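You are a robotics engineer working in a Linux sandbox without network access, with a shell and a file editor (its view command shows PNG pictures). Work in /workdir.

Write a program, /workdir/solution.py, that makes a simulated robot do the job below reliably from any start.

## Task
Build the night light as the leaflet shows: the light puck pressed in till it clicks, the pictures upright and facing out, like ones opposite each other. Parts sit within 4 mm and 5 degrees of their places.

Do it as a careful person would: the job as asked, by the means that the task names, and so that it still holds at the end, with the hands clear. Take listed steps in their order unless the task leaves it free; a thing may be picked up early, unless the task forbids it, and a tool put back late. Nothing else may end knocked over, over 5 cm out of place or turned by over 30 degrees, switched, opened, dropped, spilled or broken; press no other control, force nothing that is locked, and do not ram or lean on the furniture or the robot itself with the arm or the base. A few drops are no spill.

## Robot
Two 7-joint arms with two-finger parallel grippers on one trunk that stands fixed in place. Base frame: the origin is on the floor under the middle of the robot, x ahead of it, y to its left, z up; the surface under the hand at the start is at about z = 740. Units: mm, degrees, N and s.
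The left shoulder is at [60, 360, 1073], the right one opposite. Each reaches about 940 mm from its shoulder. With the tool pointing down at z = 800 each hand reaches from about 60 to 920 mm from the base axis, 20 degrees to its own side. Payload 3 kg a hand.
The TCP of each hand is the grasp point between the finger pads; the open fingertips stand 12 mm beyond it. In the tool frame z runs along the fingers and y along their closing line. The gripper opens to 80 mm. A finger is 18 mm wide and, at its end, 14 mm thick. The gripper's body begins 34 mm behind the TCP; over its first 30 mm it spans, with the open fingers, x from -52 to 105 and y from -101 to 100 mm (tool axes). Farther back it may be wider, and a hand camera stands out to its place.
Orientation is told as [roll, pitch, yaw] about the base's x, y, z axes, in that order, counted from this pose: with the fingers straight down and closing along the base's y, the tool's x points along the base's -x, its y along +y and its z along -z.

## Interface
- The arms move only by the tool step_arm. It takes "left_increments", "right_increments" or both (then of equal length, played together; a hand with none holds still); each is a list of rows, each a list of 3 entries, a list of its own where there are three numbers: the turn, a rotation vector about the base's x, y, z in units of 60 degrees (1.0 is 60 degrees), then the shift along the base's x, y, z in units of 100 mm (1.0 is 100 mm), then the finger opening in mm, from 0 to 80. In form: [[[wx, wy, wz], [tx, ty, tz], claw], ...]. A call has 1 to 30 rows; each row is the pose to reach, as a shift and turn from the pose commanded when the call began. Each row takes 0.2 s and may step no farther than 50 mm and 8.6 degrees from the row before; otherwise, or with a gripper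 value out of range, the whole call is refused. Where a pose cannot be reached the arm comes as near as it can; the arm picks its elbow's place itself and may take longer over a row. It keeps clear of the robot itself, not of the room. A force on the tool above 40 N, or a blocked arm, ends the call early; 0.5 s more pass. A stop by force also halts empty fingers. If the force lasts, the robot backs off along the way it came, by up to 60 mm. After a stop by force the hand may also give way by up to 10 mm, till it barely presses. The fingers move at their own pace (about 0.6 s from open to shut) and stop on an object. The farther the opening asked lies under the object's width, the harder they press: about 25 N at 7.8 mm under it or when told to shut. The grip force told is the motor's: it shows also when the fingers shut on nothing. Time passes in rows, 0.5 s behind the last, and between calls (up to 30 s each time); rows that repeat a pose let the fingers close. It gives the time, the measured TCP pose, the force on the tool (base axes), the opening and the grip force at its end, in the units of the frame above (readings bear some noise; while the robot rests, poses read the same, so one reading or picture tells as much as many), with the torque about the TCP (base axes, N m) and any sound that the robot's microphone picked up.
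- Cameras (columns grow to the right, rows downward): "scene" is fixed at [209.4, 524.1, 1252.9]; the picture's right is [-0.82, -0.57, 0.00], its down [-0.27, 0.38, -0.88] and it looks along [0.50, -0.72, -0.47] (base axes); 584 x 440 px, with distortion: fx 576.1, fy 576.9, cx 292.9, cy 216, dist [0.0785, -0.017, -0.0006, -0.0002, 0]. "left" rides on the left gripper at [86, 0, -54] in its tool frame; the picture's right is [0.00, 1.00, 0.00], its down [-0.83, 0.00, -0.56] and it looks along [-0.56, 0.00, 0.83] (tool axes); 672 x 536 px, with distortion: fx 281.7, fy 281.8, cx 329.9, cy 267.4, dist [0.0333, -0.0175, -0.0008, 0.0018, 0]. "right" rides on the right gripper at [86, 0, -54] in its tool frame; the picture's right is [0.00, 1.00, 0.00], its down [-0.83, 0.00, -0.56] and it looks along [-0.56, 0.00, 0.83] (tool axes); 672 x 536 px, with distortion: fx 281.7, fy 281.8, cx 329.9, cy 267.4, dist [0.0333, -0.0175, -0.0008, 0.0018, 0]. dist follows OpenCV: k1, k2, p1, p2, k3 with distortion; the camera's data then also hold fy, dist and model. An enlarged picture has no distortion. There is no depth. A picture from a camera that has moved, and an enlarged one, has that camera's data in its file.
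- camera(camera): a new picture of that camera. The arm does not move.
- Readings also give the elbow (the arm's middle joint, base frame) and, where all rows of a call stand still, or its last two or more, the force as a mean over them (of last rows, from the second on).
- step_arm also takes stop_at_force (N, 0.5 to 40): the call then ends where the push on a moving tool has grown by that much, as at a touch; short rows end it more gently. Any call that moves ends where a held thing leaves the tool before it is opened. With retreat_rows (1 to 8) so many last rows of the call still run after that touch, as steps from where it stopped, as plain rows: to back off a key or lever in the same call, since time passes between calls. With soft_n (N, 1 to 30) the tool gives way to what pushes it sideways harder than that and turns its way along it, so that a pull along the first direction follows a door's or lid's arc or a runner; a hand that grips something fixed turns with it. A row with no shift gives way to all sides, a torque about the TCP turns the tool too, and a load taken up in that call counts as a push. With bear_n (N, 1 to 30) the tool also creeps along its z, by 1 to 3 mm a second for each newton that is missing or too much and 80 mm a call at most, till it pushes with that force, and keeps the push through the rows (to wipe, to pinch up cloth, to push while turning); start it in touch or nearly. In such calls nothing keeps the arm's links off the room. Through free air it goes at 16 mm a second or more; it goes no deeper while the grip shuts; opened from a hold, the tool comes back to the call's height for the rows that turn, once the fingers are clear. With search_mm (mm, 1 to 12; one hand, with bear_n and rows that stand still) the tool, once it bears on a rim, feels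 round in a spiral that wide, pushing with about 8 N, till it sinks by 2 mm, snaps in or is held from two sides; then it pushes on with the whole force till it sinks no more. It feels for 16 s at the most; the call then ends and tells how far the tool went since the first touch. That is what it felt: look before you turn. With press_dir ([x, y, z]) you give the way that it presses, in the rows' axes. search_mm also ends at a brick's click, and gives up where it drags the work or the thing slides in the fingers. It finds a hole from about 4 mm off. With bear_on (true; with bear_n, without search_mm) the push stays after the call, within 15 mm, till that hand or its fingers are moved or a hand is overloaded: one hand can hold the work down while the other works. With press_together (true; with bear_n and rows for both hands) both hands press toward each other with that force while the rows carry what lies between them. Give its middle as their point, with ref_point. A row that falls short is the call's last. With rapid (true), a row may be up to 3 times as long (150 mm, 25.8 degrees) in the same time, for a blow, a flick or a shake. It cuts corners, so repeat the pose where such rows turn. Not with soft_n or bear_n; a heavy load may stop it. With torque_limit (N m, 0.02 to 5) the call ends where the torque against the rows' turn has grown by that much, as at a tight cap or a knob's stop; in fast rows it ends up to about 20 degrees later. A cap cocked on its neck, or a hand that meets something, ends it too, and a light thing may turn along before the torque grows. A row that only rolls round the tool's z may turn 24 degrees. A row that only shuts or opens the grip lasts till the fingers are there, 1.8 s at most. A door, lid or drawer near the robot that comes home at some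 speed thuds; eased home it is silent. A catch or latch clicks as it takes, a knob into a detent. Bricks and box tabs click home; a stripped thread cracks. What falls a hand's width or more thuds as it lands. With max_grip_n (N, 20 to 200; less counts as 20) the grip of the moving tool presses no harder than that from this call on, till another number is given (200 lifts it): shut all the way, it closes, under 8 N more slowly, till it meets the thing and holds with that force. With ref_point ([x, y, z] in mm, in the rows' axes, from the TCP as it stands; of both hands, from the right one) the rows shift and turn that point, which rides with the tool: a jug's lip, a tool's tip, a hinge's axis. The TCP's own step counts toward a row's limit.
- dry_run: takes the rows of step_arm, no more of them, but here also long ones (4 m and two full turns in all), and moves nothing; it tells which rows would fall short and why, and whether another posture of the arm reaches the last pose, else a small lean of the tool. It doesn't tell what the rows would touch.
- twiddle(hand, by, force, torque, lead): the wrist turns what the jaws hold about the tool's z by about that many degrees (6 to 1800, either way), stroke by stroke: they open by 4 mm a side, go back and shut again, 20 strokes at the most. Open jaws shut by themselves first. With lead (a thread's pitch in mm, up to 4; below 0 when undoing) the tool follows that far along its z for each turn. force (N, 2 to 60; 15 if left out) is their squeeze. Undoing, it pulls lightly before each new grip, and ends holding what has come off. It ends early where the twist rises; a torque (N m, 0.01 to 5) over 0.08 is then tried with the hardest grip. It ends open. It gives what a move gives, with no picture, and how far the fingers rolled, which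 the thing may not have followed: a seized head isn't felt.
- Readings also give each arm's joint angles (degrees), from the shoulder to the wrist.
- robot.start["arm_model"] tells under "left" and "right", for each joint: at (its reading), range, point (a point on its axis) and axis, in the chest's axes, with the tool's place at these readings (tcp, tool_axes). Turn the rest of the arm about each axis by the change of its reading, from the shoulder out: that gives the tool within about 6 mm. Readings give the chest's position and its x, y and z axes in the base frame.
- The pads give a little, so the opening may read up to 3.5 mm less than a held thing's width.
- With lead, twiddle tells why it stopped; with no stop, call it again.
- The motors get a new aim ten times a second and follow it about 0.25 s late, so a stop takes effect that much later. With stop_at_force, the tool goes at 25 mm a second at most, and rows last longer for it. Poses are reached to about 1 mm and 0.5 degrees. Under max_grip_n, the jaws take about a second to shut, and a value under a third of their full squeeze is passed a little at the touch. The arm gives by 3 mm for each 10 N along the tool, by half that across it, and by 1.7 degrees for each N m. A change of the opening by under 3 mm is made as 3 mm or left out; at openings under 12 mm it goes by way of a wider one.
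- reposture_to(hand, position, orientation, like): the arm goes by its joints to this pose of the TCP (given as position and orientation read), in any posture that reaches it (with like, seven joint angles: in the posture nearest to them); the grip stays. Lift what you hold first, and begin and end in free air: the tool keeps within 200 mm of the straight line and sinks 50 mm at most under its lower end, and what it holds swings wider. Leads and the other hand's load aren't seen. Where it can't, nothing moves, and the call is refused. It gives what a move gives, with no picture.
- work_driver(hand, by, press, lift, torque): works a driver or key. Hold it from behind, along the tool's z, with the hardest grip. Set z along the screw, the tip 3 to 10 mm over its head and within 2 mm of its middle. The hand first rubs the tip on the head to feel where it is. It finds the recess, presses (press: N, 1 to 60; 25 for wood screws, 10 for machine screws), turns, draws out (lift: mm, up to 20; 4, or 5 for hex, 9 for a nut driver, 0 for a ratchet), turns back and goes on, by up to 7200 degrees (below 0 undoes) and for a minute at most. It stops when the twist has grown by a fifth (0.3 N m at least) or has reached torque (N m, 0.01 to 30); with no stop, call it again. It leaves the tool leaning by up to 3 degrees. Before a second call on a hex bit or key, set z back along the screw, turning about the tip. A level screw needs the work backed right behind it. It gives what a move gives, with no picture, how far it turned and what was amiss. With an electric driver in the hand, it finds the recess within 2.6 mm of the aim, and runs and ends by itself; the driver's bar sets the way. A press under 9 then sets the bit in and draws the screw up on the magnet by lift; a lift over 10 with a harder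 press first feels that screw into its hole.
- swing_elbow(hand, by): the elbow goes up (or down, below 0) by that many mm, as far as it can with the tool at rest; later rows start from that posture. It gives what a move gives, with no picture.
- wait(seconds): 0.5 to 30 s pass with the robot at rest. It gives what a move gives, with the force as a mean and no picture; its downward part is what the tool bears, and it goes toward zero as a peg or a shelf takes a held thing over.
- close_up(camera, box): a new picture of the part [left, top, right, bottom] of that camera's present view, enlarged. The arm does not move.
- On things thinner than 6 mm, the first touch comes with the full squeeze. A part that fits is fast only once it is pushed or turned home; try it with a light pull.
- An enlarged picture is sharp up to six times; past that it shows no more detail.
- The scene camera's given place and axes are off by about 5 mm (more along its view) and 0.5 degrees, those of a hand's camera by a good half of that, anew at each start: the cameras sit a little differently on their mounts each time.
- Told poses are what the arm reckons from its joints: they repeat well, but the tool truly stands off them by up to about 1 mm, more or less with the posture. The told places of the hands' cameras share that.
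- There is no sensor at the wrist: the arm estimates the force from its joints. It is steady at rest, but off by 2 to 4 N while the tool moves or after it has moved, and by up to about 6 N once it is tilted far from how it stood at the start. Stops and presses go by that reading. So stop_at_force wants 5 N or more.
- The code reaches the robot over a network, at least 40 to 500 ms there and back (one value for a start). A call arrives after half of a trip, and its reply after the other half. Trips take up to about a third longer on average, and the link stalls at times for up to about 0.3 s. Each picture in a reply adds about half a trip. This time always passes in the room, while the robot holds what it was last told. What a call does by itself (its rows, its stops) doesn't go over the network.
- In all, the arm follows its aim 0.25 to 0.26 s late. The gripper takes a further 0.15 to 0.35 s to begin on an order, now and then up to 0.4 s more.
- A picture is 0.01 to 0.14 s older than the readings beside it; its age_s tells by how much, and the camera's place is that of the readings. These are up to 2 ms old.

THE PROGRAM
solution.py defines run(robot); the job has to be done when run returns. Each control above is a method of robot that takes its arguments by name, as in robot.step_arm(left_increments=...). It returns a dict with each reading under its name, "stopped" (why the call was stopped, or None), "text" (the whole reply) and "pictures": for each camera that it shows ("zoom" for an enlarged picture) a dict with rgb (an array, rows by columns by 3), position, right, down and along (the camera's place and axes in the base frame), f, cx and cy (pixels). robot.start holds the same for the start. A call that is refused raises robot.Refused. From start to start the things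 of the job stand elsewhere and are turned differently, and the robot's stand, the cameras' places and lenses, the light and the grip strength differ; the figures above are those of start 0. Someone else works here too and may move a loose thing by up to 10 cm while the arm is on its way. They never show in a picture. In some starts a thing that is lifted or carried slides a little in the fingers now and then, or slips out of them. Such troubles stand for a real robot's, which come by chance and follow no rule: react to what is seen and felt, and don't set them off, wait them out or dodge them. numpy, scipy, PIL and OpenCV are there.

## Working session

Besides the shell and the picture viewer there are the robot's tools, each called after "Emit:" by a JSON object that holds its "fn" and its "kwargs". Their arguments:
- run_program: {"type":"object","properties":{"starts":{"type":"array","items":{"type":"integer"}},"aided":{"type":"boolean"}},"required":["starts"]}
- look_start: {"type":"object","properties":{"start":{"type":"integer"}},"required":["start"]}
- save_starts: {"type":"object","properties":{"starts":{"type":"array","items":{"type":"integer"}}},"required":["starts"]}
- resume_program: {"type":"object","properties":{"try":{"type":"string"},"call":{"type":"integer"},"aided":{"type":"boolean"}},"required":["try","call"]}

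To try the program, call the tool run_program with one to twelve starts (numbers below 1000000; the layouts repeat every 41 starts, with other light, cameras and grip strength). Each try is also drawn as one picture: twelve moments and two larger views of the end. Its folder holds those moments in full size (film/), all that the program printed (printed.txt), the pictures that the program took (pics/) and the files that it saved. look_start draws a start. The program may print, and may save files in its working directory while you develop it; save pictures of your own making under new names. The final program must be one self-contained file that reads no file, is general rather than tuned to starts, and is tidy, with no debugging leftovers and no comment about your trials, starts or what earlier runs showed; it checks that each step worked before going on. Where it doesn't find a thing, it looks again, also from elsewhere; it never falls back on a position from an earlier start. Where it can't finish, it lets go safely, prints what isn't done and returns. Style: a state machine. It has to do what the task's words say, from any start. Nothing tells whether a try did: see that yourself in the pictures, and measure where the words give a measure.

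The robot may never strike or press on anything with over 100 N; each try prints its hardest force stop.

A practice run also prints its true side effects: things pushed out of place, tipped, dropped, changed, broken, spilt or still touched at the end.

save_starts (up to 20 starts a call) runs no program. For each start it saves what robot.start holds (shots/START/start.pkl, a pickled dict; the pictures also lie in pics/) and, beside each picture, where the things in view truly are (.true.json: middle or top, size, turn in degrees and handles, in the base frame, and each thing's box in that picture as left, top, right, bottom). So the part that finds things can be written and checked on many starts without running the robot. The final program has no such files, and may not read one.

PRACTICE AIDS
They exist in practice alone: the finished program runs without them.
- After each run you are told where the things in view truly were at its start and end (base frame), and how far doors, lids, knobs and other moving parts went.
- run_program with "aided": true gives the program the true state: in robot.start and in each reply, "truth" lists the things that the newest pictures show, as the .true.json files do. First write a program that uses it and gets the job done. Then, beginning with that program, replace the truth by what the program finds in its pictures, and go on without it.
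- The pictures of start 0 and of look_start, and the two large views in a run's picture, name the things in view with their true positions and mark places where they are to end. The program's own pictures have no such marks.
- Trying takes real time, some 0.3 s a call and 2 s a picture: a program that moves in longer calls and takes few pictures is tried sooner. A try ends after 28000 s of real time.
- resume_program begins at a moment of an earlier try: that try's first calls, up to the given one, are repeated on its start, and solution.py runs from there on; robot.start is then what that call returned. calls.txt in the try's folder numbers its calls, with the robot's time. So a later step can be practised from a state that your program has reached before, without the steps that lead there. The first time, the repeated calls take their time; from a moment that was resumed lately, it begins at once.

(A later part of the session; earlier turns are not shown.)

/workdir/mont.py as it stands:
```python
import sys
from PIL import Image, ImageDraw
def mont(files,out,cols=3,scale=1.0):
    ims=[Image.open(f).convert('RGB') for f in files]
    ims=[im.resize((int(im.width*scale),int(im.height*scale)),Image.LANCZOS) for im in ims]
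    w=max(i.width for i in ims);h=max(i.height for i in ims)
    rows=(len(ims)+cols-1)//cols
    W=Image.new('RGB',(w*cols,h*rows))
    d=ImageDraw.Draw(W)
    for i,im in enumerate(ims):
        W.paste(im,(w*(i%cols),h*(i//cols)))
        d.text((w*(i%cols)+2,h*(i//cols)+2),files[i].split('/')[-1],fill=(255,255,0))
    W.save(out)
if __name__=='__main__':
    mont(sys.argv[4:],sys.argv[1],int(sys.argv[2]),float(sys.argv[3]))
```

View /workdir/pics/m8203.png

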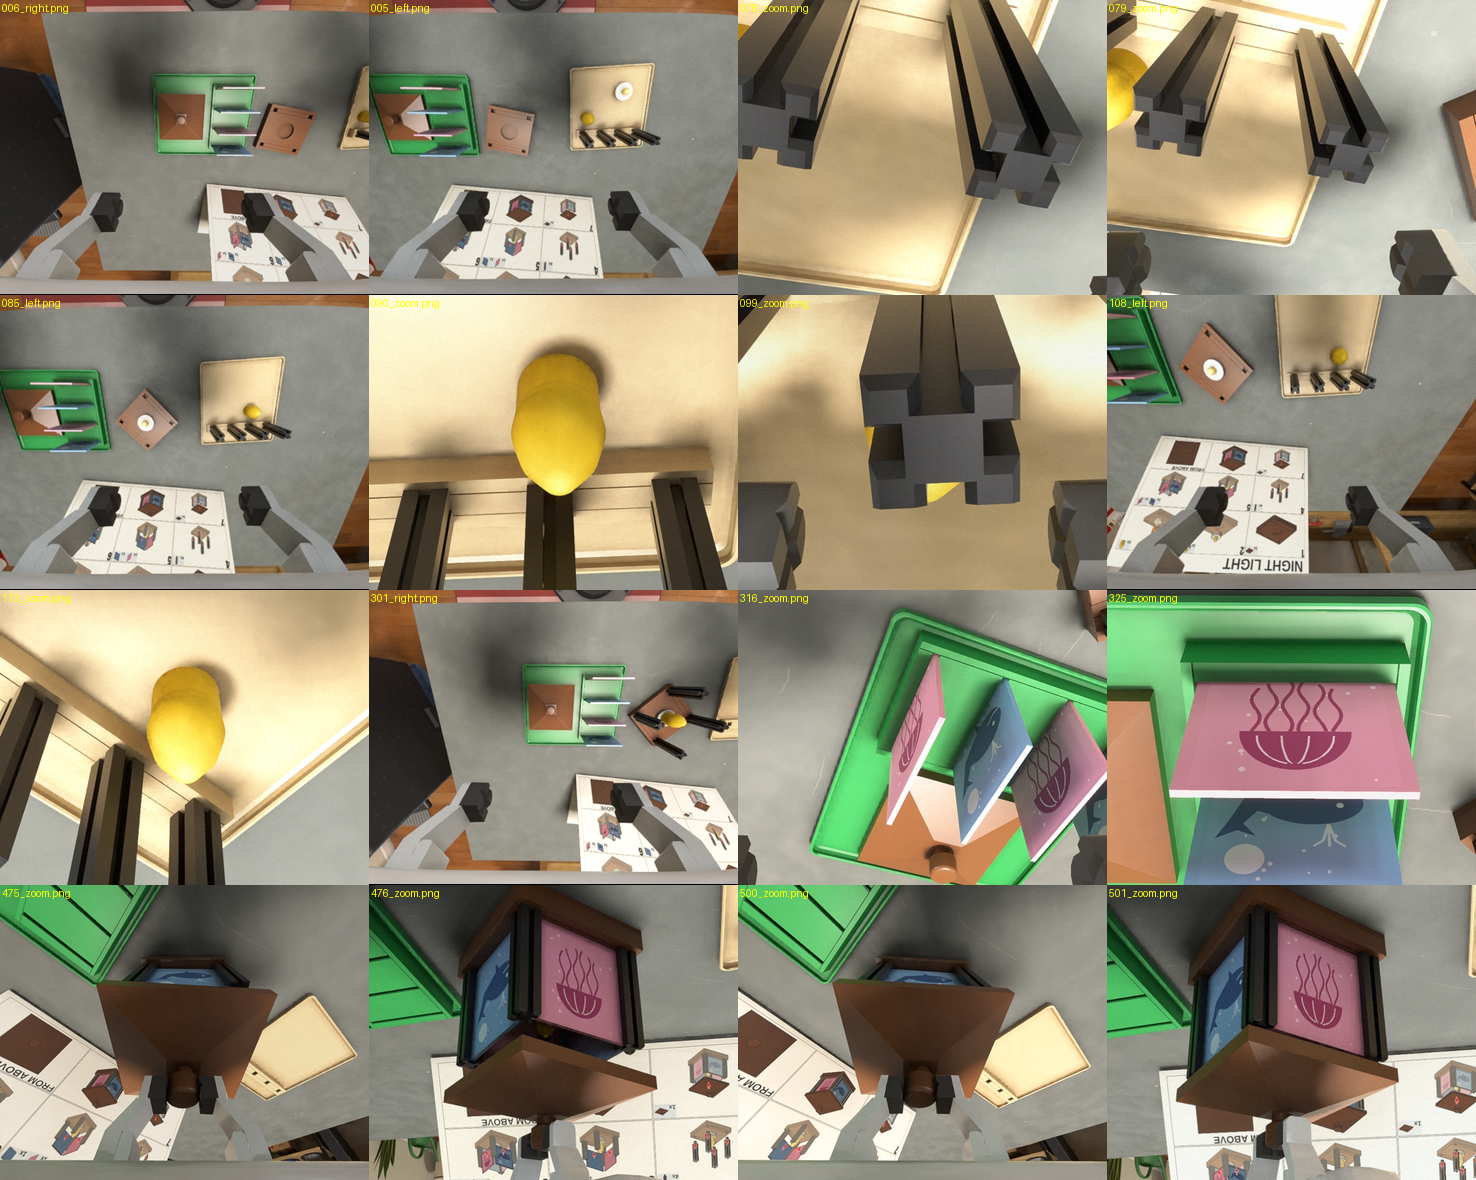

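```bash
cd /workdir; diff -u src_v7 src | grep -v '^diff' | cut -c1-170
```

```text
--- src_v7/10_geometry.py	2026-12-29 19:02:34.948329445 +0000
+++ src/10_geometry.py	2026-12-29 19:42:33.183669200 +0000
@@ -56,6 +56,11 @@
     return shifted(frame, (0, 0, height))
 
 
+def backed(tool, length):
+    """The tool drawn back along its fingers."""
+    return tool @ pose((0, 0, -length))
+
+
 def turned(frame, point, turn):
     """The frame turned about this point, which like the turn is given in the robot's axes."""
     return pose(point, turn) @ shifted(frame, -point)
--- src_v7/50_hand.py	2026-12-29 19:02:34.948448322 +0000
+++ src/50_hand.py	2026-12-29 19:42:33.184451686 +0000
@@ -76,15 +76,15 @@
 
     def path(self, goal, pace):
         """Poses on the straight line to the goal, turning the way that the last joint allows."""
-        first, last = self.unwrapped_yaw(self.aim), self.unwrapped_yaw(goal)
+        spin = 0.0 if abs(self.aim[2, 1]) > 0.9 else self.unwrapped_yaw(goal) - self.unwrapped_yaw(self.aim)
         start = self.aim.copy()
-        start[:3, :3] = (pose(turn=(0, 0, last - first)) @ self.aim)[:3, :3]
-        turning = math.hypot(last - first, angle(start, goal)) + 0.2 * min(abs(last - first), angle(start, goal))
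+        start[:3, :3] = (pose(turn=(0, 0, spin)) @ self.aim)[:3, :3]
+        turning = math.hypot(spin, angle(start, goal)) + 0.2 * min(abs(spin), angle(start, goal))
         count = math.ceil(max(distance(start, goal) / pace, turning / self.ROW_TURN, 1))
         poses = []
         for share in np.arange(1, count + 1) / count:
             frame = between(start, goal, share)
-            frame[:3, :3] = pose(turn=(0, 0, (first - last) * (1 - share)))[:3, :3] @ frame[:3, :3]
+            frame[:3, :3] = pose(turn=(0, 0, spin * (share - 1)))[:3, :3] @ frame[:3, :3]
             poses.append(frame)
         return poses
 
@@ -136,11 +136,18 @@
             self.move(shifted(far, (near - far)[:3, 3]))
         self.move(goal)
 
+    def reposture(self, goal, like):
+        """Goes to the goal by the joints, in the posture that is nearest to these joint angles."""
+        orientation = Rotation.from_matrix((goal @ FINGERS_DOWN)[:3, :3]).as_euler("xyz", degrees=True)
+        self.read(self.robot.reposture_to(hand=self.side, position=goal[:3, 3].tolist(),
+                                          orientation=orientation.tolist(), like=list(like)))
+        if distance(self.tool, goal) > 15:
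+            raise Trouble(f"the {self.side} arm did not change its posture")
+
     def unwind(self):
-        """Takes an arm whose wrist has turned over back to its rest, by its joints."""
+        """Takes an arm whose wrist has turned over back to its rest."""
         self.try_move(lifted(self.tool, 60), 20)
-        self.read(self.robot.reposture_to(hand=self.side, position=self.rest[:3, 3].tolist(), orientation=[0, 0, 0],
-                                          like=list(self.robot.start[self.side + "_joint angles"])))
+        self.reposture(self.rest, self.robot.start[self.side + "_joint angles"])
 
     def settle(self, goal, pace=40.0):
         """Moves, then takes out what the arm's readings say is left."""
--- src_v7/60_job.py	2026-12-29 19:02:34.948422469 +0000
+++ src/60_job.py	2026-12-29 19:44:12.328505970 +0000
@@ -40,6 +40,7 @@
 
 SQUARE_YAWS = np.arange(-45, 45, 2)
 HALF_TURN = upright((0, 0, 0), 180)
+UPSIDE_DOWN = pose((0, 0, PANEL_HEIGHT), (180, 0, 0))
 
 
 @dataclasses.dataclass(eq=False)
@@ -115,6 +116,17 @@
     return max(("pink", "blue"), key=lambda colour: likeness(colour, rgb)[seen].sum()), darker[seen].mean() > 0.12
 
 
+def bevel(views, frame, screens):
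+    """How much the corners of a lying panel's foot, which are cut off, differ from its upper face beside them."""
+    x = math.copysign(1.5, frame[2, 0])
+    pairs = place(frame, [[(x, 38 * side, 1.2), (x, 35 * side, 3)] for side in (1, -1)])
+    contrasts = []
+    for view in views:
+        rgb = np.log(view.sample(view.project(pairs)) + 0.1)
+        contrasts += list(np.linalg.norm(rgb[:, 0] - rgb[:, 1], axis=1)[view.sees(pairs[:, 0], screens)])
+    return np.median(contrasts) if contrasts else 0.0
+
+
 # ---------------------------------------------------------------------------
 # The job
 # ---------------------------------------------------------------------------
@@ -126,6 +138,8 @@
     NEXT_PART = enum.auto()
     LOCATE = enum.auto()
     GRASP = enum.auto()
+    TAKE_BY_EDGES = enum.auto()
+    TAKE_BY_FACES = enum.auto()
     CARRY = enum.auto()
     ALIGN = enum.auto()
     INSERT = enum.auto()
@@ -141,7 +155,8 @@
     """The left hand fits the puck, the diffuser and the posts; then it watches the right hand fit the rest."""
 
     VISITS = 8      # to one state for one part, before the job is given up
-    HANDLING = (State.GRASP, State.CARRY, State.ALIGN, State.INSERT, State.PRESS, State.CHECK, State.PUT_BACK)
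+    HANDLING = (State.GRASP, State.TAKE_BY_EDGES, State.TAKE_BY_FACES, State.CARRY, State.ALIGN, State.INSERT,
+                State.PRESS, State.CHECK, State.PUT_BACK)
 
     # Where the left and the right hand look over the table from: x, y and pitch.
     SURVEY_SPOTS = (((660, 130, 15), (660, -230, 15)),
@@ -149,6 +164,8 @@
                     ((560, 260, 10), (560, -360, 10)))
     # The yaws and pitches from which a hand looks at one spot.
     SIDES = ((70, 0), (-20, 30), (-110, 0), (-20, 0), (25, -5), (-65, -5), (-20, -15))
+    # How far a flat panel is laid over the table's edge, and the right arm's joints as it takes it from there.
+    OVERHANG, LEVEL_POSTURE = 34.0, (55, 50, 0, 140, -125, 95, 5)
 
     def __init__(self, robot):
         self.robot = robot
@@ -367,27 +384,31 @@
                                     self.screens(part), (3, 2, 1.4, 1, 1)) for frame in [part.frame] + guesses])[0]
 
     def size_up(self, part, guess):
-        """Looks closely, from several sides, at a part that may lie anyhow; returns its pose and a view."""
+        """Looks closely, from several sides, at a part that may lie anyhow; returns its pose and the squarest view."""
         shape, pivot, screens, fits = part.shape, pose(part.shape.middle), self.screens(part), []
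         views = self.look_round(place(guess, shape.middle), 260, outline(shape, guess, 20))
-        for flip, spin in itertools.product((0, 180), set(part.kind.period * np.arange(4) / 4)):
+        flips = range(0, 360, 90 if part.kind is PANEL_KIND else 180)
+        for flip, spin in itertools.product(flips, set(part.kind.period * np.arange(4) / 4)):
             way = guess @ pivot @ pose(turn=(flip, 0, 0)) @ upright((0, 0, 0), spin) @ inverse(pivot)
             way = search(views, shape, way, (5, 5, 16, 0, 0, 0), pivot, screens)
             fits.append(refine(views, shape, way, (3, 3, 3, 4, 4, 8), pivot, screens, (1.4, 1, 0.7, 0.7, 0.5)))
         frame, support = max(fits, key=lambda found: found[1] - angle(found[0], part.frame) / 6000)
         if support < 0.7:
             raise Trouble(f"the {part.name} was not made out")
-        return frame, views[0]
+        if part.kind is PANEL_KIND and abs(frame[2, 2]) < 0.8:
+            frame = max(frame, frame @ UPSIDE_DOWN, key=lambda way: bevel(views, way, screens))
+        return frame, max(views, key=lambda view: abs(unit(place(inverse(frame @ pivot), view.frame[:3, 3]))[0]))
 
     def sort_panel(self, panel, view):
-        """Reads which way the panel faces, and gives it the seat opposite its like or beside the first panel."""
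+        """Reads which way the panel faces; a new one gets the seat opposite its like or beside the first panel."""
         colour, figure = read_panel(view, panel.frame, self.screens(panel))
-        colours = [each.colour for each in self.parts if each.colour] + [colour]
-        if colours.count(colour) > 2:
-            raise Trouble("the panel's colour was not made out")
         if figure != (place(inverse(panel.frame), view.frame[:3, 3])[0] < 0):
             panel.frame, panel.slot = panel.frame @ HALF_TURN, panel.slot @ HALF_TURN
-        panel.colour, panel.seat = colour, PANEL_SEATS[(colour != colours[0]) + 2 * (colours.count(colour) - 1)]
+        if panel.unread:
+            colours = [each.colour for each in self.parts if each.colour] + [colour]
+            if colours.count(colour) > 2:
+                raise Trouble("the panel's colour was not made out")
+            panel.colour, panel.seat = colour, PANEL_SEATS[(colour != colours[0]) + 2 * (colours.count(colour) - 1)]
 
     def view_seat(self):
         """The seat's pose and views of the part, taken from the same spot so that the arm's own errors cancel."""
@@ -451,12 +472,12 @@
                     least = min(least, gap_between(shape, frame, thing.shape, thing.frame))
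         return least
 
-    def roomiest(self, options, part):
+    def roomiest(self, options, part, claw=None):
         """The first of the tool poses that leaves the hand room on its way down, else the one with the most, else None.
 
         A tight pose is better than one with more slant.
         """
-        hand, opening, best, most = self.hand, part.kind.claw, None, 1.0
+        hand, opening, best, most = self.hand, claw or part.kind.claw, None, 1.0
         for tool in options:
             if most > 2.5 and slant_of(tool) > slant_of(best) + 5:
                 break
@@ -503,6 +524,25 @@
             raise Trouble(f"the {self.hand.side} hand has no way to get at the {part.name}")
         return grip
 
+    def edge_grip(self, panel):
+        """The tool pose, square to a lying panel, with a fingertip beside each of its side edges."""
+        tools = [backed(panel.frame @ tool_pose((0, 0, height), yaw, pitch), 13.5)
+                 for height in (41, 31, 51, 21, 61, 12, 72) for yaw in (0, 180) for pitch in (90, -90)]
+        tool = self.roomiest([tool for tool in tools if slant_of(tool) < 50 and self.hand.works_at(tool)], panel, 80)
+        if tool is None:
+            raise Trouble("there is no room for the fingers beside the panel")
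+        return backed(tool, -3)
+
+    def overhanging_place(self):
+        """Where to lay the held panel so that its top juts out over the table's edge."""
+        for y, face in itertools.product((-150, -100, -200, -50, -250, -300), (pose(), HALF_TURN)):
+            frame = pose((self.table_edge - self.OVERHANG + PANEL_HEIGHT, y, TABLE_Z + 1.5), (0, -90, 0)) @ face
+            tool = frame @ inverse(self.hold)
+            room = self.clearance([(PANEL, lifted(frame, 6)), *self.hand.shapes(lifted(tool, 6))], self.part)
+            if slant_of(tool) < 10 and room > 6 and self.hand.works_at(tool):
+                return frame
+        return self.origin
+
     def resting_place(self):
         """Where to lay down a part that was found lying, so that it can be taken again with a grip for fitting it."""
         part, axis = self.part, self.origin[:3, 2]
@@ -623,6 +663,16 @@
         elif distance(idle.tool, spot) > 20:
             self.travel(idle, spot)
 
+    def take_hold(self, width, squeeze):
+        """Shuts the fingers, checks the width of what they hold, and lifts it."""
+        part, hand = self.part, self.hand
+        hand.grip(squeeze)
+        if abs(hand.opening - width) > 2.2:
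+            raise Trouble(f"the fingers did not close on the {part.name}")
+        hand.load, hand.sounds = hand.opening, ""
+        self.origin, self.hold = part.frame, inverse(self.grasp_pose) @ part.frame
+        hand.move(lifted(self.grasp_pose, 24), 8)
+
     def step_away(self):
         self.hand.move(lifted(self.hand.tool, self.part.kind.overhang + 18), 10)
         self.hand.open(80)
@@ -723,8 +773,13 @@
         if self.hand.dazzled:
             self.park(self.hand)
         part.frame, view = self.size_up(part, part.frame) if part.tilted else self.find_standing(part)
-        if part.unread:
+        flat_panel = part.kind is PANEL_KIND and part.lying
+        if part.unread or flat_panel:
             self.sort_panel(part, view)
+        if flat_panel:
+            self.park(self.other(self.hand))
+            juts_out = place(part.frame, box(0, 20, (PANEL_HEIGHT,) * 2))[:, 0].max() < self.table_edge - 25
+            return State.TAKE_BY_FACES if juts_out else State.TAKE_BY_EDGES
         self.stand_by()
         self.grasp_pose = self.choose_grip(part)
         return State.GRASP
@@ -741,14 +796,45 @@
         if distance(seen, part.frame) > (8 if kind is PANEL_KIND else 4) or not hand.feel(self.grasp_pose, 8, 4):
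             raise Trouble(f"the {part.name} is not between the fingers")
         hand.settle(self.grasp_pose)
-        hand.grip(kind.squeeze)
-        if abs(hand.opening - kind.width) > 2.2:
-            raise Trouble(f"the fingers did not close on the {part.name}")
-        hand.load, hand.sounds = hand.opening, ""
-        self.origin, self.hold = part.frame, inverse(self.grasp_pose) @ part.frame
-        hand.move(lifted(self.grasp_pose, 24), 8)
+        self.take_hold(kind.width, kind.squeeze)
         return State.CARRY
 
+    def take_by_edges(self):
+        """Picks up a panel that lies flat by its side edges, to lay it over the table's edge."""
+        part, hand = self.part, self.hand
+        self.travel(hand, backed(self.edge_grip(part), 40))
+        hand.settle(backed(self.edge_grip(part), 15))
+        if not hand.dazzled:
+            part.frame, _ = self.sight(part, (2,))
+        self.grasp_pose = self.edge_grip(part)
+        hand.settle(backed(self.grasp_pose, 7))
+        hand.feel(backed(self.grasp_pose, -2), 6, 1)
+        self.grasp_pose = hand.tool
+        self.take_hold(78, 25)
+        return State.PUT_BACK
+
+    def take_by_faces(self):
+        """Takes a panel that juts out over the table's edge with the hand level, and turns it upright."""
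+        part, hand = self.part, self.hand
+        grips = [part.frame @ tool_pose((0, 0, 69), yaw) for yaw in part.kind.grip_yaws]
+        self.grasp_pose = max(grips, key=lambda grip: self.placing(part, inverse(grip) @ part.frame) is not None)
+        before = backed(self.grasp_pose, 45)
+        hand.open(part.kind.claw)
+        self.travel(hand, tool_pose((*before[:2, 3], TABLE_Z + 300)))
+        hand.reposture(lifted(before, 260), self.LEVEL_POSTURE)
+        hand.settle(before)
+        try:
+            hand.feel(self.grasp_pose, 10, 4)
+            self.take_hold(part.kind.width, part.kind.squeeze)
+        except Trouble:
+            hand.open(part.kind.claw)
+            hand.move(before)
+            raise
+        self.origin = part.tray.frame @ part.slot
+        hand.rise_to(TABLE_Z + 200)
+        hand.unwind()
+        return State.NEXT_PART
+
     def carry(self):
         """Brings the part over its seat, if it can be fitted as it is held."""
         kind, tool = self.part.kind, self.placing(self.part, self.hold)
@@ -819,11 +905,11 @@
     def put_back(self):
         """Lowers the held part by feel to where it was taken from or, if it was lying, to a handier place."""
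         if self.origin[2, 2] < 0.8:
-            self.origin = self.resting_place()
+            self.origin = self.overhanging_place() if self.part.kind is PANEL_KIND else self.resting_place()
         tool = self.origin @ inverse(self.hold)
         self.travel(self.hand, lifted(tool, 24))
         self.hand.feel(lifted(tool, -2), 8, 1.5)
-        self.hand.open(self.part.kind.width + 8)
+        self.hand.open(min(80, self.hand.opening + 8))
         self.part.frame, self.last_touch = self.origin, tool[:3, 3]
         return State.SURVEY
 
```

```bash
cd /workdir; for s in 7078 7201 7202 7203 7204 7205; do echo "### $s"; grep -nE '^(==|SEEK|[A-Z_]+:)' runs/054_start$s/trace.txt | awk '/DROPPED|lost its part/{f=1} f' | cut -c1-150 | grep -vE 'next_part|carry|align|insert|check' | head -14; done; cat dev/level.py | head -50; cat dev/sub.py
```

```text
### 7078
569:CARRY: DROPPED panel u 0.91
570:== survey panel [342] cpu 32
580:== seek panel [348] cpu 38
611:SEEK panel [ 788.7 -234.2  753.2] tilt 107 true ([788.0, -234.0, 754.0], 107)
612:== make_room panel [366] cpu 60
615:== locate panel [367] cpu 60
638:== take_by_edges panel [377] cpu 66
641:TAKE_BY_EDGES: the right hand was stopped on its way
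642:== survey panel [379] cpu 66
649:== seek panel [384] cpu 71
680:SEEK panel [ 788.7 -234.3  752.8] tilt 107 true ([788.0, -234.0, 754.0], 107)
681:== make_room panel [402] cpu 92
684:== locate panel [403] cpu 92
707:== take_by_edges panel [413] cpu 99
### 7201
374:CARRY: DROPPED panel u 0.13
375:== survey panel [235] cpu 18
400:== seek panel [250] cpu 46
431:SEEK panel [ 639.  -292.3  796.2] tilt 34 true ([638.0, -292.0, 796.0], 34)
432:== make_room panel [268] cpu 70
435:== locate panel [269] cpu 70
447:== grasp panel [271] cpu 71
497:== locate panel [307] cpu 73
509:== grasp panel [309] cpu 74
557:== locate panel [343] cpu 76
579:LOCATE: the right hand has no way to get at the panel
580:== survey panel [352] cpu 83
587:== seek panel [357] cpu 87
618:SEEK panel [ 639.6 -291.8  796. ] tilt 34 true ([639.0, -292.0, 796.0], 34)
### 7202
499:CARRY: DROPPED panel u 0.92
500:== survey panel [306] cpu 34
524:== seek panel [320] cpu 64
554:SEEK panel [740.4  -1.3 779.5] tilt 90 true ([741.0, -2.0, 779.0], 90)
555:== make_room panel [338] cpu 88
558:== locate panel [339] cpu 88
570:== grasp panel [341] cpu 88
618:== locate panel [375] cpu 90
640:== take_by_edges panel [384] cpu 97
641:TAKE_BY_EDGES: there is no room for the fingers beside the panel
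642:== survey panel [384] cpu 97
649:== seek panel [389] cpu 101
680:SEEK panel [740.6  -1.5 779.6] tilt 90 true ([741.0, -2.0, 779.0], 90)
681:== make_room panel [407] cpu 124
### 7203
373:CARRY: DROPPED panel u 0.80
374:== survey panel [232] cpu 21
384:== seek panel [238] cpu 27
414:SEEK panel [612.6 -73.  780.4] tilt 5 true ([613.0, -76.0, 779.0], 90)
415:== make_room panel [256] cpu 52
418:== locate panel [257] cpu 53
430:== grasp panel [259] cpu 53
477:== locate panel [292] cpu 56
489:== grasp panel [294] cpu 56
536:== locate panel [327] cpu 59
537:LOCATE: the right hand has no way to get at the panel
538:== survey panel [327] cpu 59
547:== seek panel [332] cpu 64
578:SEEK panel [613.4 -75.7 778.5] tilt 90 true ([613.0, -76.0, 779.0], 90)
### 7204
487:CARRY: the right hand lost its part
488:== survey panel [297] cpu 22
499:== seek panel [304] cpu 29
530:SEEK panel [ 765.5 -158.5  784.4] tilt 1 true ([766.0, -159.0, 785.0], 1)
531:== make_room panel [322] cpu 53
534:== locate panel [323] cpu 53
546:== grasp panel [325] cpu 53
562:CARRY: DROPPED panel u 0.91
563:== survey panel [339] cpu 53
587:== seek panel [353] cpu 81
618:SEEK panel [714.7 -82.6 755. ] tilt 74 true ([714.0, -83.0, 757.0], 75)
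619:== make_room panel [371] cpu 102
622:== locate panel [372] cpu 102
634:== grasp panel [374] cpu 103
### 7205
561:CARRY: DROPPED panel u 0.50
562:== survey panel [347] cpu 31
573:== seek panel [354] cpu 37
604:SEEK panel [ 739.5 -390.1  745.7] tilt 85 true ([740.0, -392.0, 749.0], 87)
605:== make_room panel [372] cpu 62
608:== locate panel [373] cpu 62
631:== take_by_edges panel [383] cpu 69
640:== put_back panel [391] cpu 69
646:== survey panel [396] cpu 69
653:== seek panel [401] cpu 74
684:SEEK panel [ 437.5 -150.   741.5] tilt 90 true ([438.0, -150.0, 741.0], 90)
685:SEEK: the panel was not made out
686:== survey panel [419] cpu 96
693:== seek panel [424] cpu 101
# ---- development only ----
def run(robot):
    np.set_printoptions(precision=0,suppress=True,linewidth=200)
    h=Hand.__new__(Hand); h.robot=robot; h.side='right'; h.sign=-1; h.shoulder=np.array([60.,-360,1073]); h.roll_range=[-209,119]; h.sounds=''; h.claw=18.; h.load=None
    h.rest=tool_pose((420,-400,1060)); h.read(robot.start); last={}
    read=h.read
    def rd(r): last.update(r); read(r)
    h.read=rd
    def show(tag):
        t=[l for l in last['text'].split('\n') if 'reach' in l or 'stopp' in l]
        print(tag,h.tool[:3,3],'z',(h.tool[:3,2]*100),'q',np.array(last['right_joint angles']),'elb',np.array(last['right_elbow']),t)
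    home=[9,-13,7,137,2,56,15]
    for edge in (432,):
      for y in (-150,-300):
        for yaw in (90,270):
            P=pose((edge+49,y,741.5),(0,-90,0)); G=P@tool_pose((0,0,69),yaw); B=backed(G,45); H=lifted(B,200)
            print('==',edge,y,yaw)
            for mode in ('cart','repo'):
                h.read(robot.reposture_to(hand='right',position=[420,-400,1060],orientation=[0,0,0],like=home))
                V=pose(turn=(0,90,0))@H; V[:3,3]=H[:3,3]
                h.try_move(V); show(' vertical')
                if mode=='cart':
                    rows=[between(V,H,s) for s in np.arange(1,16)/15]
                    print('  dry',robot.dry_run(**h.rows(rows))['text'][:400].replace('\n','|'))
                    h.send(rows); show('  cart')
                else:
                    for like in (None,[55,50,0,140,-125,95,5]):
                        try:
                            o=Rotation.from_matrix((H@FINGERS_DOWN)[:3,:3]).as_euler('xyz',degrees=True).tolist()
                            h.read(robot.reposture_to(hand='right',position=H[:3,3].tolist(),orientation=o,**({'like':like} if like else {}))); show(f'  repo {like}'); break
                        except robot.Refused as e: print('  refused',like,e)
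                if angle(h.tool,H)<3:
                    print('  down',robot.dry_run(**h.rows([B,G]))['text'][:300].replace('\n','|'))
def sub(p,*pairs):
    s=open('/workdir/'+p).read()
    for a,b in pairs:
        assert s.count(a)==1,(p,a,s.count(a))
        s=s.replace(a,b)
    open('/workdir/'+p,'w').write(s)
```

```bash
cd /workdir; ls runs/054_start7205/pics | grep png | tail -60 | tr '\n' ' '; sed -n 598,645p runs/054_start7205/trace.txt | cut -c1-200
```

```text
469_right.png 470_left.png 474_right.png 476_right.png 478_right.png 480_right.png 483_zoom.png 486_zoom.png 488_zoom.png 490_zoom.png 494_right.png 495_left.png 498_right.png 500_right.png 503_right.png 505_right.png 508_zoom.png 510_zoom.png 512_zoom.png 514_zoom.png 519_right.png 520_left.png 523_right.png 525_right.png 527_right.png 529_right.png 533_zoom.png 535_zoom.png 537_zoom.png 539_zoom.png 543_right.png 544_left.png 547_right.png 549_right.png 551_right.png 554_right.png 557_zoom.png 559_zoom.png 561_zoom.png 563_zoom.png 568_right.png 569_left.png 572_right.png 574_right.png 576_right.png 578_right.png 582_zoom.png 584_zoom.png 586_zoom.png 588_zoom.png 592_right.png 593_left.png 596_right.png 598_right.png 600_right.png 603_right.png 606_zoom.png 608_zoom.png 610_zoom.png 612_zoom.png     fit[372] PANEL at [ 763.65 -356.55  742.14] yaw 173.4 lean [ 41.46 -77.1 ] moved [ 2.11  0.75 -2.63] [-0.43  1.24  0.41] support 0.73
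    fit[372] PANEL at [ 757.28 -351.37  745.85] yaw -35.2 lean [ 76.23 -44.4 ] moved [-4.26  5.93  1.08] [2.57 0.12 1.16] support 0.25
    fit[372] PANEL at [ 704.06 -368.41  753.06] yaw -18.4 lean [115.5  -55.68] moved [-0.11 -2.24 -0.36] [1.63 0.78 0.45] support 0.61
    fit[372] PANEL at [ 712.44 -366.36  756.28] yaw -126.4 lean [55.01 80.65] moved [ 8.26 -0.18  2.86] [-1.06  0.19 -0.24] support 0.16
    fit[372] PANEL at [ 704.06 -368.41  753.06] yaw 161.6 lean [115.5  -55.68] moved [-0.11 -2.24 -0.36] [1.63 0.78 0.45] support 0.61
    fit[372] PANEL at [ 712.44 -366.36  756.27] yaw 53.6 lean [55.   80.65] moved [ 8.27 -0.18  2.86] [-1.07  0.19 -0.23] support 0.16
SEEK panel [ 739.5 -390.1  745.7] tilt 85 true ([740.0, -392.0, 749.0], 87)
== make_room panel [372] cpu 62
== next_part panel [372] cpu 62
    [373] l [ 402.3   -3.6 1003.5] [  0.1 -33.  -14.9] F [ 0.  -0.1  3. ] o 79.8 0.1    q [  2 -14  44 150 -33  14  64]
== locate panel [373] cpu 62
    [374] r [ 726.  -352.7  930.3] [ -0.2  -0.1 -40.1] F [ 1.4  1.4 -1.4] o 79.5 0.1    q [-27  33  32  98 -21  54  54]
    [375] r [ 720.4 -335.5  930.7] [  0.2   0.1 -70.4] F [ 0.4  0.5 -1.6] o 79.5 0.1    q [-21  31  26 100 -16  53  82]
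    [377] r [ 674.2 -359.   924.7] [ -0.1  -5.2 -24.4] F [0.5 1.1 0. ] o 79.5 0.1    q [-33  24  35 116 -23  42  40]
    [379] r [ 685.1 -409.4  931.4] [ 0.2  0.1 19.7] F [ 0.6  1.6 -1.3] o 79.5 0.1    q [-43  30  43 108 -25  52  -8]
    [381] r [ 758.5 -445.1  930.6] [  0.1  -0.2 110.4] F [-0.2  1.4 -0.2] o 79.5 0.0    q [-45  49  51  86 -40  65 -96]
    fit[382] PANEL at [ 763.82 -356.52  742.21] yaw -7.1 lean [ 40.86 -77.69] moved [0.17 0.04 0.07] [-0.   -0.33 -0.27] support 0.78
    fit[382] PANEL at [ 759.69 -355.77  741.42] yaw 142.4 lean [ 71.68 -46.76] moved [-3.96  0.78 -0.73] [ 0.03 -0.8  -1.17] support 0.26
    fit[382] PANEL at [ 763.82 -356.52  742.21] yaw 172.9 lean [ 40.86 -77.69] moved [0.17 0.04 0.07] [-0.   -0.33 -0.27] support 0.78
    fit[382] PANEL at [ 759.69 -355.77  741.42] yaw -37.6 lean [ 71.68 -46.76] moved [-3.96  0.78 -0.73] [ 0.03 -0.8  -1.17] support 0.26
    fit[382] PANEL at [ 703.97 -368.05  753.19] yaw -19.5 lean [115.51 -57.27] moved [-2.57 -2.29  1.09] [ 2.29 -0.4  -0.01] support 0.58
    fit[382] PANEL at [ 701.15 -354.14  757.38] yaw -127.3 lean [57.11 78.69] moved [-5.39 11.62  5.28] [ 0.52 -2.4  -1.55] support 0.19
    fit[382] PANEL at [ 703.97 -368.05  753.19] yaw 160.5 lean [115.51 -57.27] moved [-2.57 -2.29  1.09] [ 2.29 -0.4  -0.01] support 0.58
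    fit[382] PANEL at [ 701.14 -354.15  757.38] yaw 52.7 lean [57.11 78.71] moved [-5.4  11.62  5.29] [ 0.52 -2.39 -1.54] support 0.19
    fit[382] PANEL at [ 715.23 -423.45  749.11] yaw -7.1 lean [-101.37  -35.21] moved [-0.19  0.27 -0.21] [-0.   -0.33 -0.27] support 0.78
    fit[382] PANEL at [ 710.   -421.94  747.88] yaw -37.6 lean [-70.98  62.45] moved [-5.42  1.78 -1.45] [ 0.03 -0.8  -1.17] support 0.26
    fit[382] PANEL at [ 715.23 -423.45  749.11] yaw 172.9 lean [-101.37  -35.21] moved [-0.19  0.27 -0.21] [-0.   -0.33 -0.27] support 0.78
    fit[382] PANEL at [ 710.   -421.94  747.88] yaw 142.4 lean [-70.98  62.45] moved [-5.42  1.78 -1.45] [ 0.03 -0.8  -1.17] support 0.26
    fit[382] PANEL at [ 770.03 -416.26  738.99] yaw -19.5 lean [-39.29 -70.04] moved [-2.49 -1.76 -0.38] [ 2.29 -0.4  -0.01] support 0.58
    fit[382] PANEL at [ 766.26 -404.55  746.94] yaw 52.7 lean [-52.23 -64.23] moved [-6.25  9.96  7.57] [ 0.52 -2.4  -1.55] support 0.19
    fit[382] PANEL at [ 770.03 -416.26  738.99] yaw 160.5 lean [-39.29 -70.04] moved [-2.49 -1.76 -0.38] [ 2.29 -0.4  -0.01] support 0.58
    fit[382] PANEL at [ 766.26 -404.55  746.94] yaw -127.3 lean [-52.23 -64.23] moved [-6.25  9.96  7.57] [ 0.52 -2.4  -1.55] support 0.19
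    [383] l [ 419.9  398.5 1059.9] [ 0.  -0.1 -0.1] F [-0.1 -0.4  1.6] o 79.8 0.1    q [ 10 -34 -15 152 -10  61   2]
== take_by_edges panel [383] cpu 69
    [384] r [ 729.8 -415.3  881.5] [ 8.4  5.1 53.7] F [0.5 2.  0.4] o 79.5 0.0    q [-37  48  42  86 -32  69 -41]
    [385] r [ 731.  -415.5  798. ] [ 8.3  5.  53.8] F [ 2.2  1.4 -0.1] o 79.5 0.0    q [-34  56  38  85 -35  62 -40]
    [386] r [ 726.  -415.   772.9] [ 8.5  4.6 54.4] F [ 1.2  1.7 -0.3] o 79.5 0.0    q [-34  58  36  86 -36  59 -40]
    fit[387] PANEL at [ 764.5  -357.23  742.26] yaw 173.0 lean [ 41.02 -77.61] moved [ 0.68 -0.72  0.05] [-0.   -0.    0.12] support 0.61
    [388] r [ 725.1 -416.1  766.1] [ 8.8  4.7 54. ] F [1.4 2.  0.2] o 79.5 0.1    q [-33  58  36  85 -36  59 -40]
    [389] r [ 724.4 -416.1  759.6] [ 8.4  4.7 53.9] F [ 0.5  1.8 -0.5] o 79.5 0.1 {'stop_at_force': 6} stopped in row 10 (right hand): the force on the tool changed by as much as was asked; the comman
    [390] r [ 724.4 -415.8  759.8] [ 8.7  4.7 54.3] F [ 1.1  1.7 -1.4] o 77.4 27.4 {'max_grip_n': 25}   q [-33  59  36  85 -36  59 -40]
    [391] r [ 723.9 -416.1  782.8] [ 8.8  4.7 53.8] F [ 0.5  0.5 -2.8] o 77.4 27.0    q [-34  56  36  86 -35  60 -40]
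== put_back panel [391] cpu 69
    [392] r [ 723.8 -415.9  906.6] [ 8.4  4.6 53.8] F [ 0.9  1.8 -2.1] o 77.4 27.5    q [-38  45  42  88 -29  69 -42]
    [393] r [ 406.7 -150.5  905.5] [-0.1  0.1 -0.3] F [ 0.4  1.4 -2.9] o 77.4 27.1    q [-32 -15  67 154  24  35  14]
    [394] r [ 407.  -149.9  776.3] [-0.2 -0.2 -0.3] F [ 1.   0.7 -1.3] o 77.4 27.2    q [-14  24  35 149 -52  18  70]
    [395] r [ 407.1 -150.   752.3] [-0.2 -0.2 -0.3] F [ 1.2  1.1 -0.8] o 77.4 26.9 {'stop_at_force': 8}   q [ -9  28  29 147 -59  16  75]
    [396] r [ 407.  -150.4  751.4] [-0.2 -0.2 -0.4] F [ 1.4  1.5 -0.8] o 80.0 0.1    q [ -9  28  29 146 -59  16  75]
```

```bash
cd /workdir; P=runs/054_start7205/pics; F=$(ls $P/*_zoom.png | awk -F/ '{split($NF,a,"_"); if (a[1]>=395 && a[1]<=470) print}' ); echo $F | tr ' ' '\n' | xargs -n1 basename | tr '\n' ' '; python3 mont.py pics/m7205.png 3 0.8 $(echo $F | tr ' ' '\n' | sed -n '3p;4p;7p;8p;9p;11p')
```

```text
408_zoom.png 410_zoom.png 412_zoom.png 414_zoom.png 419_zoom.png 421_zoom.png 423_zoom.png 425_zoom.png 430_zoom.png 459_zoom.png 461_zoom.png 463_zoom.png 465_zoom.png 
```

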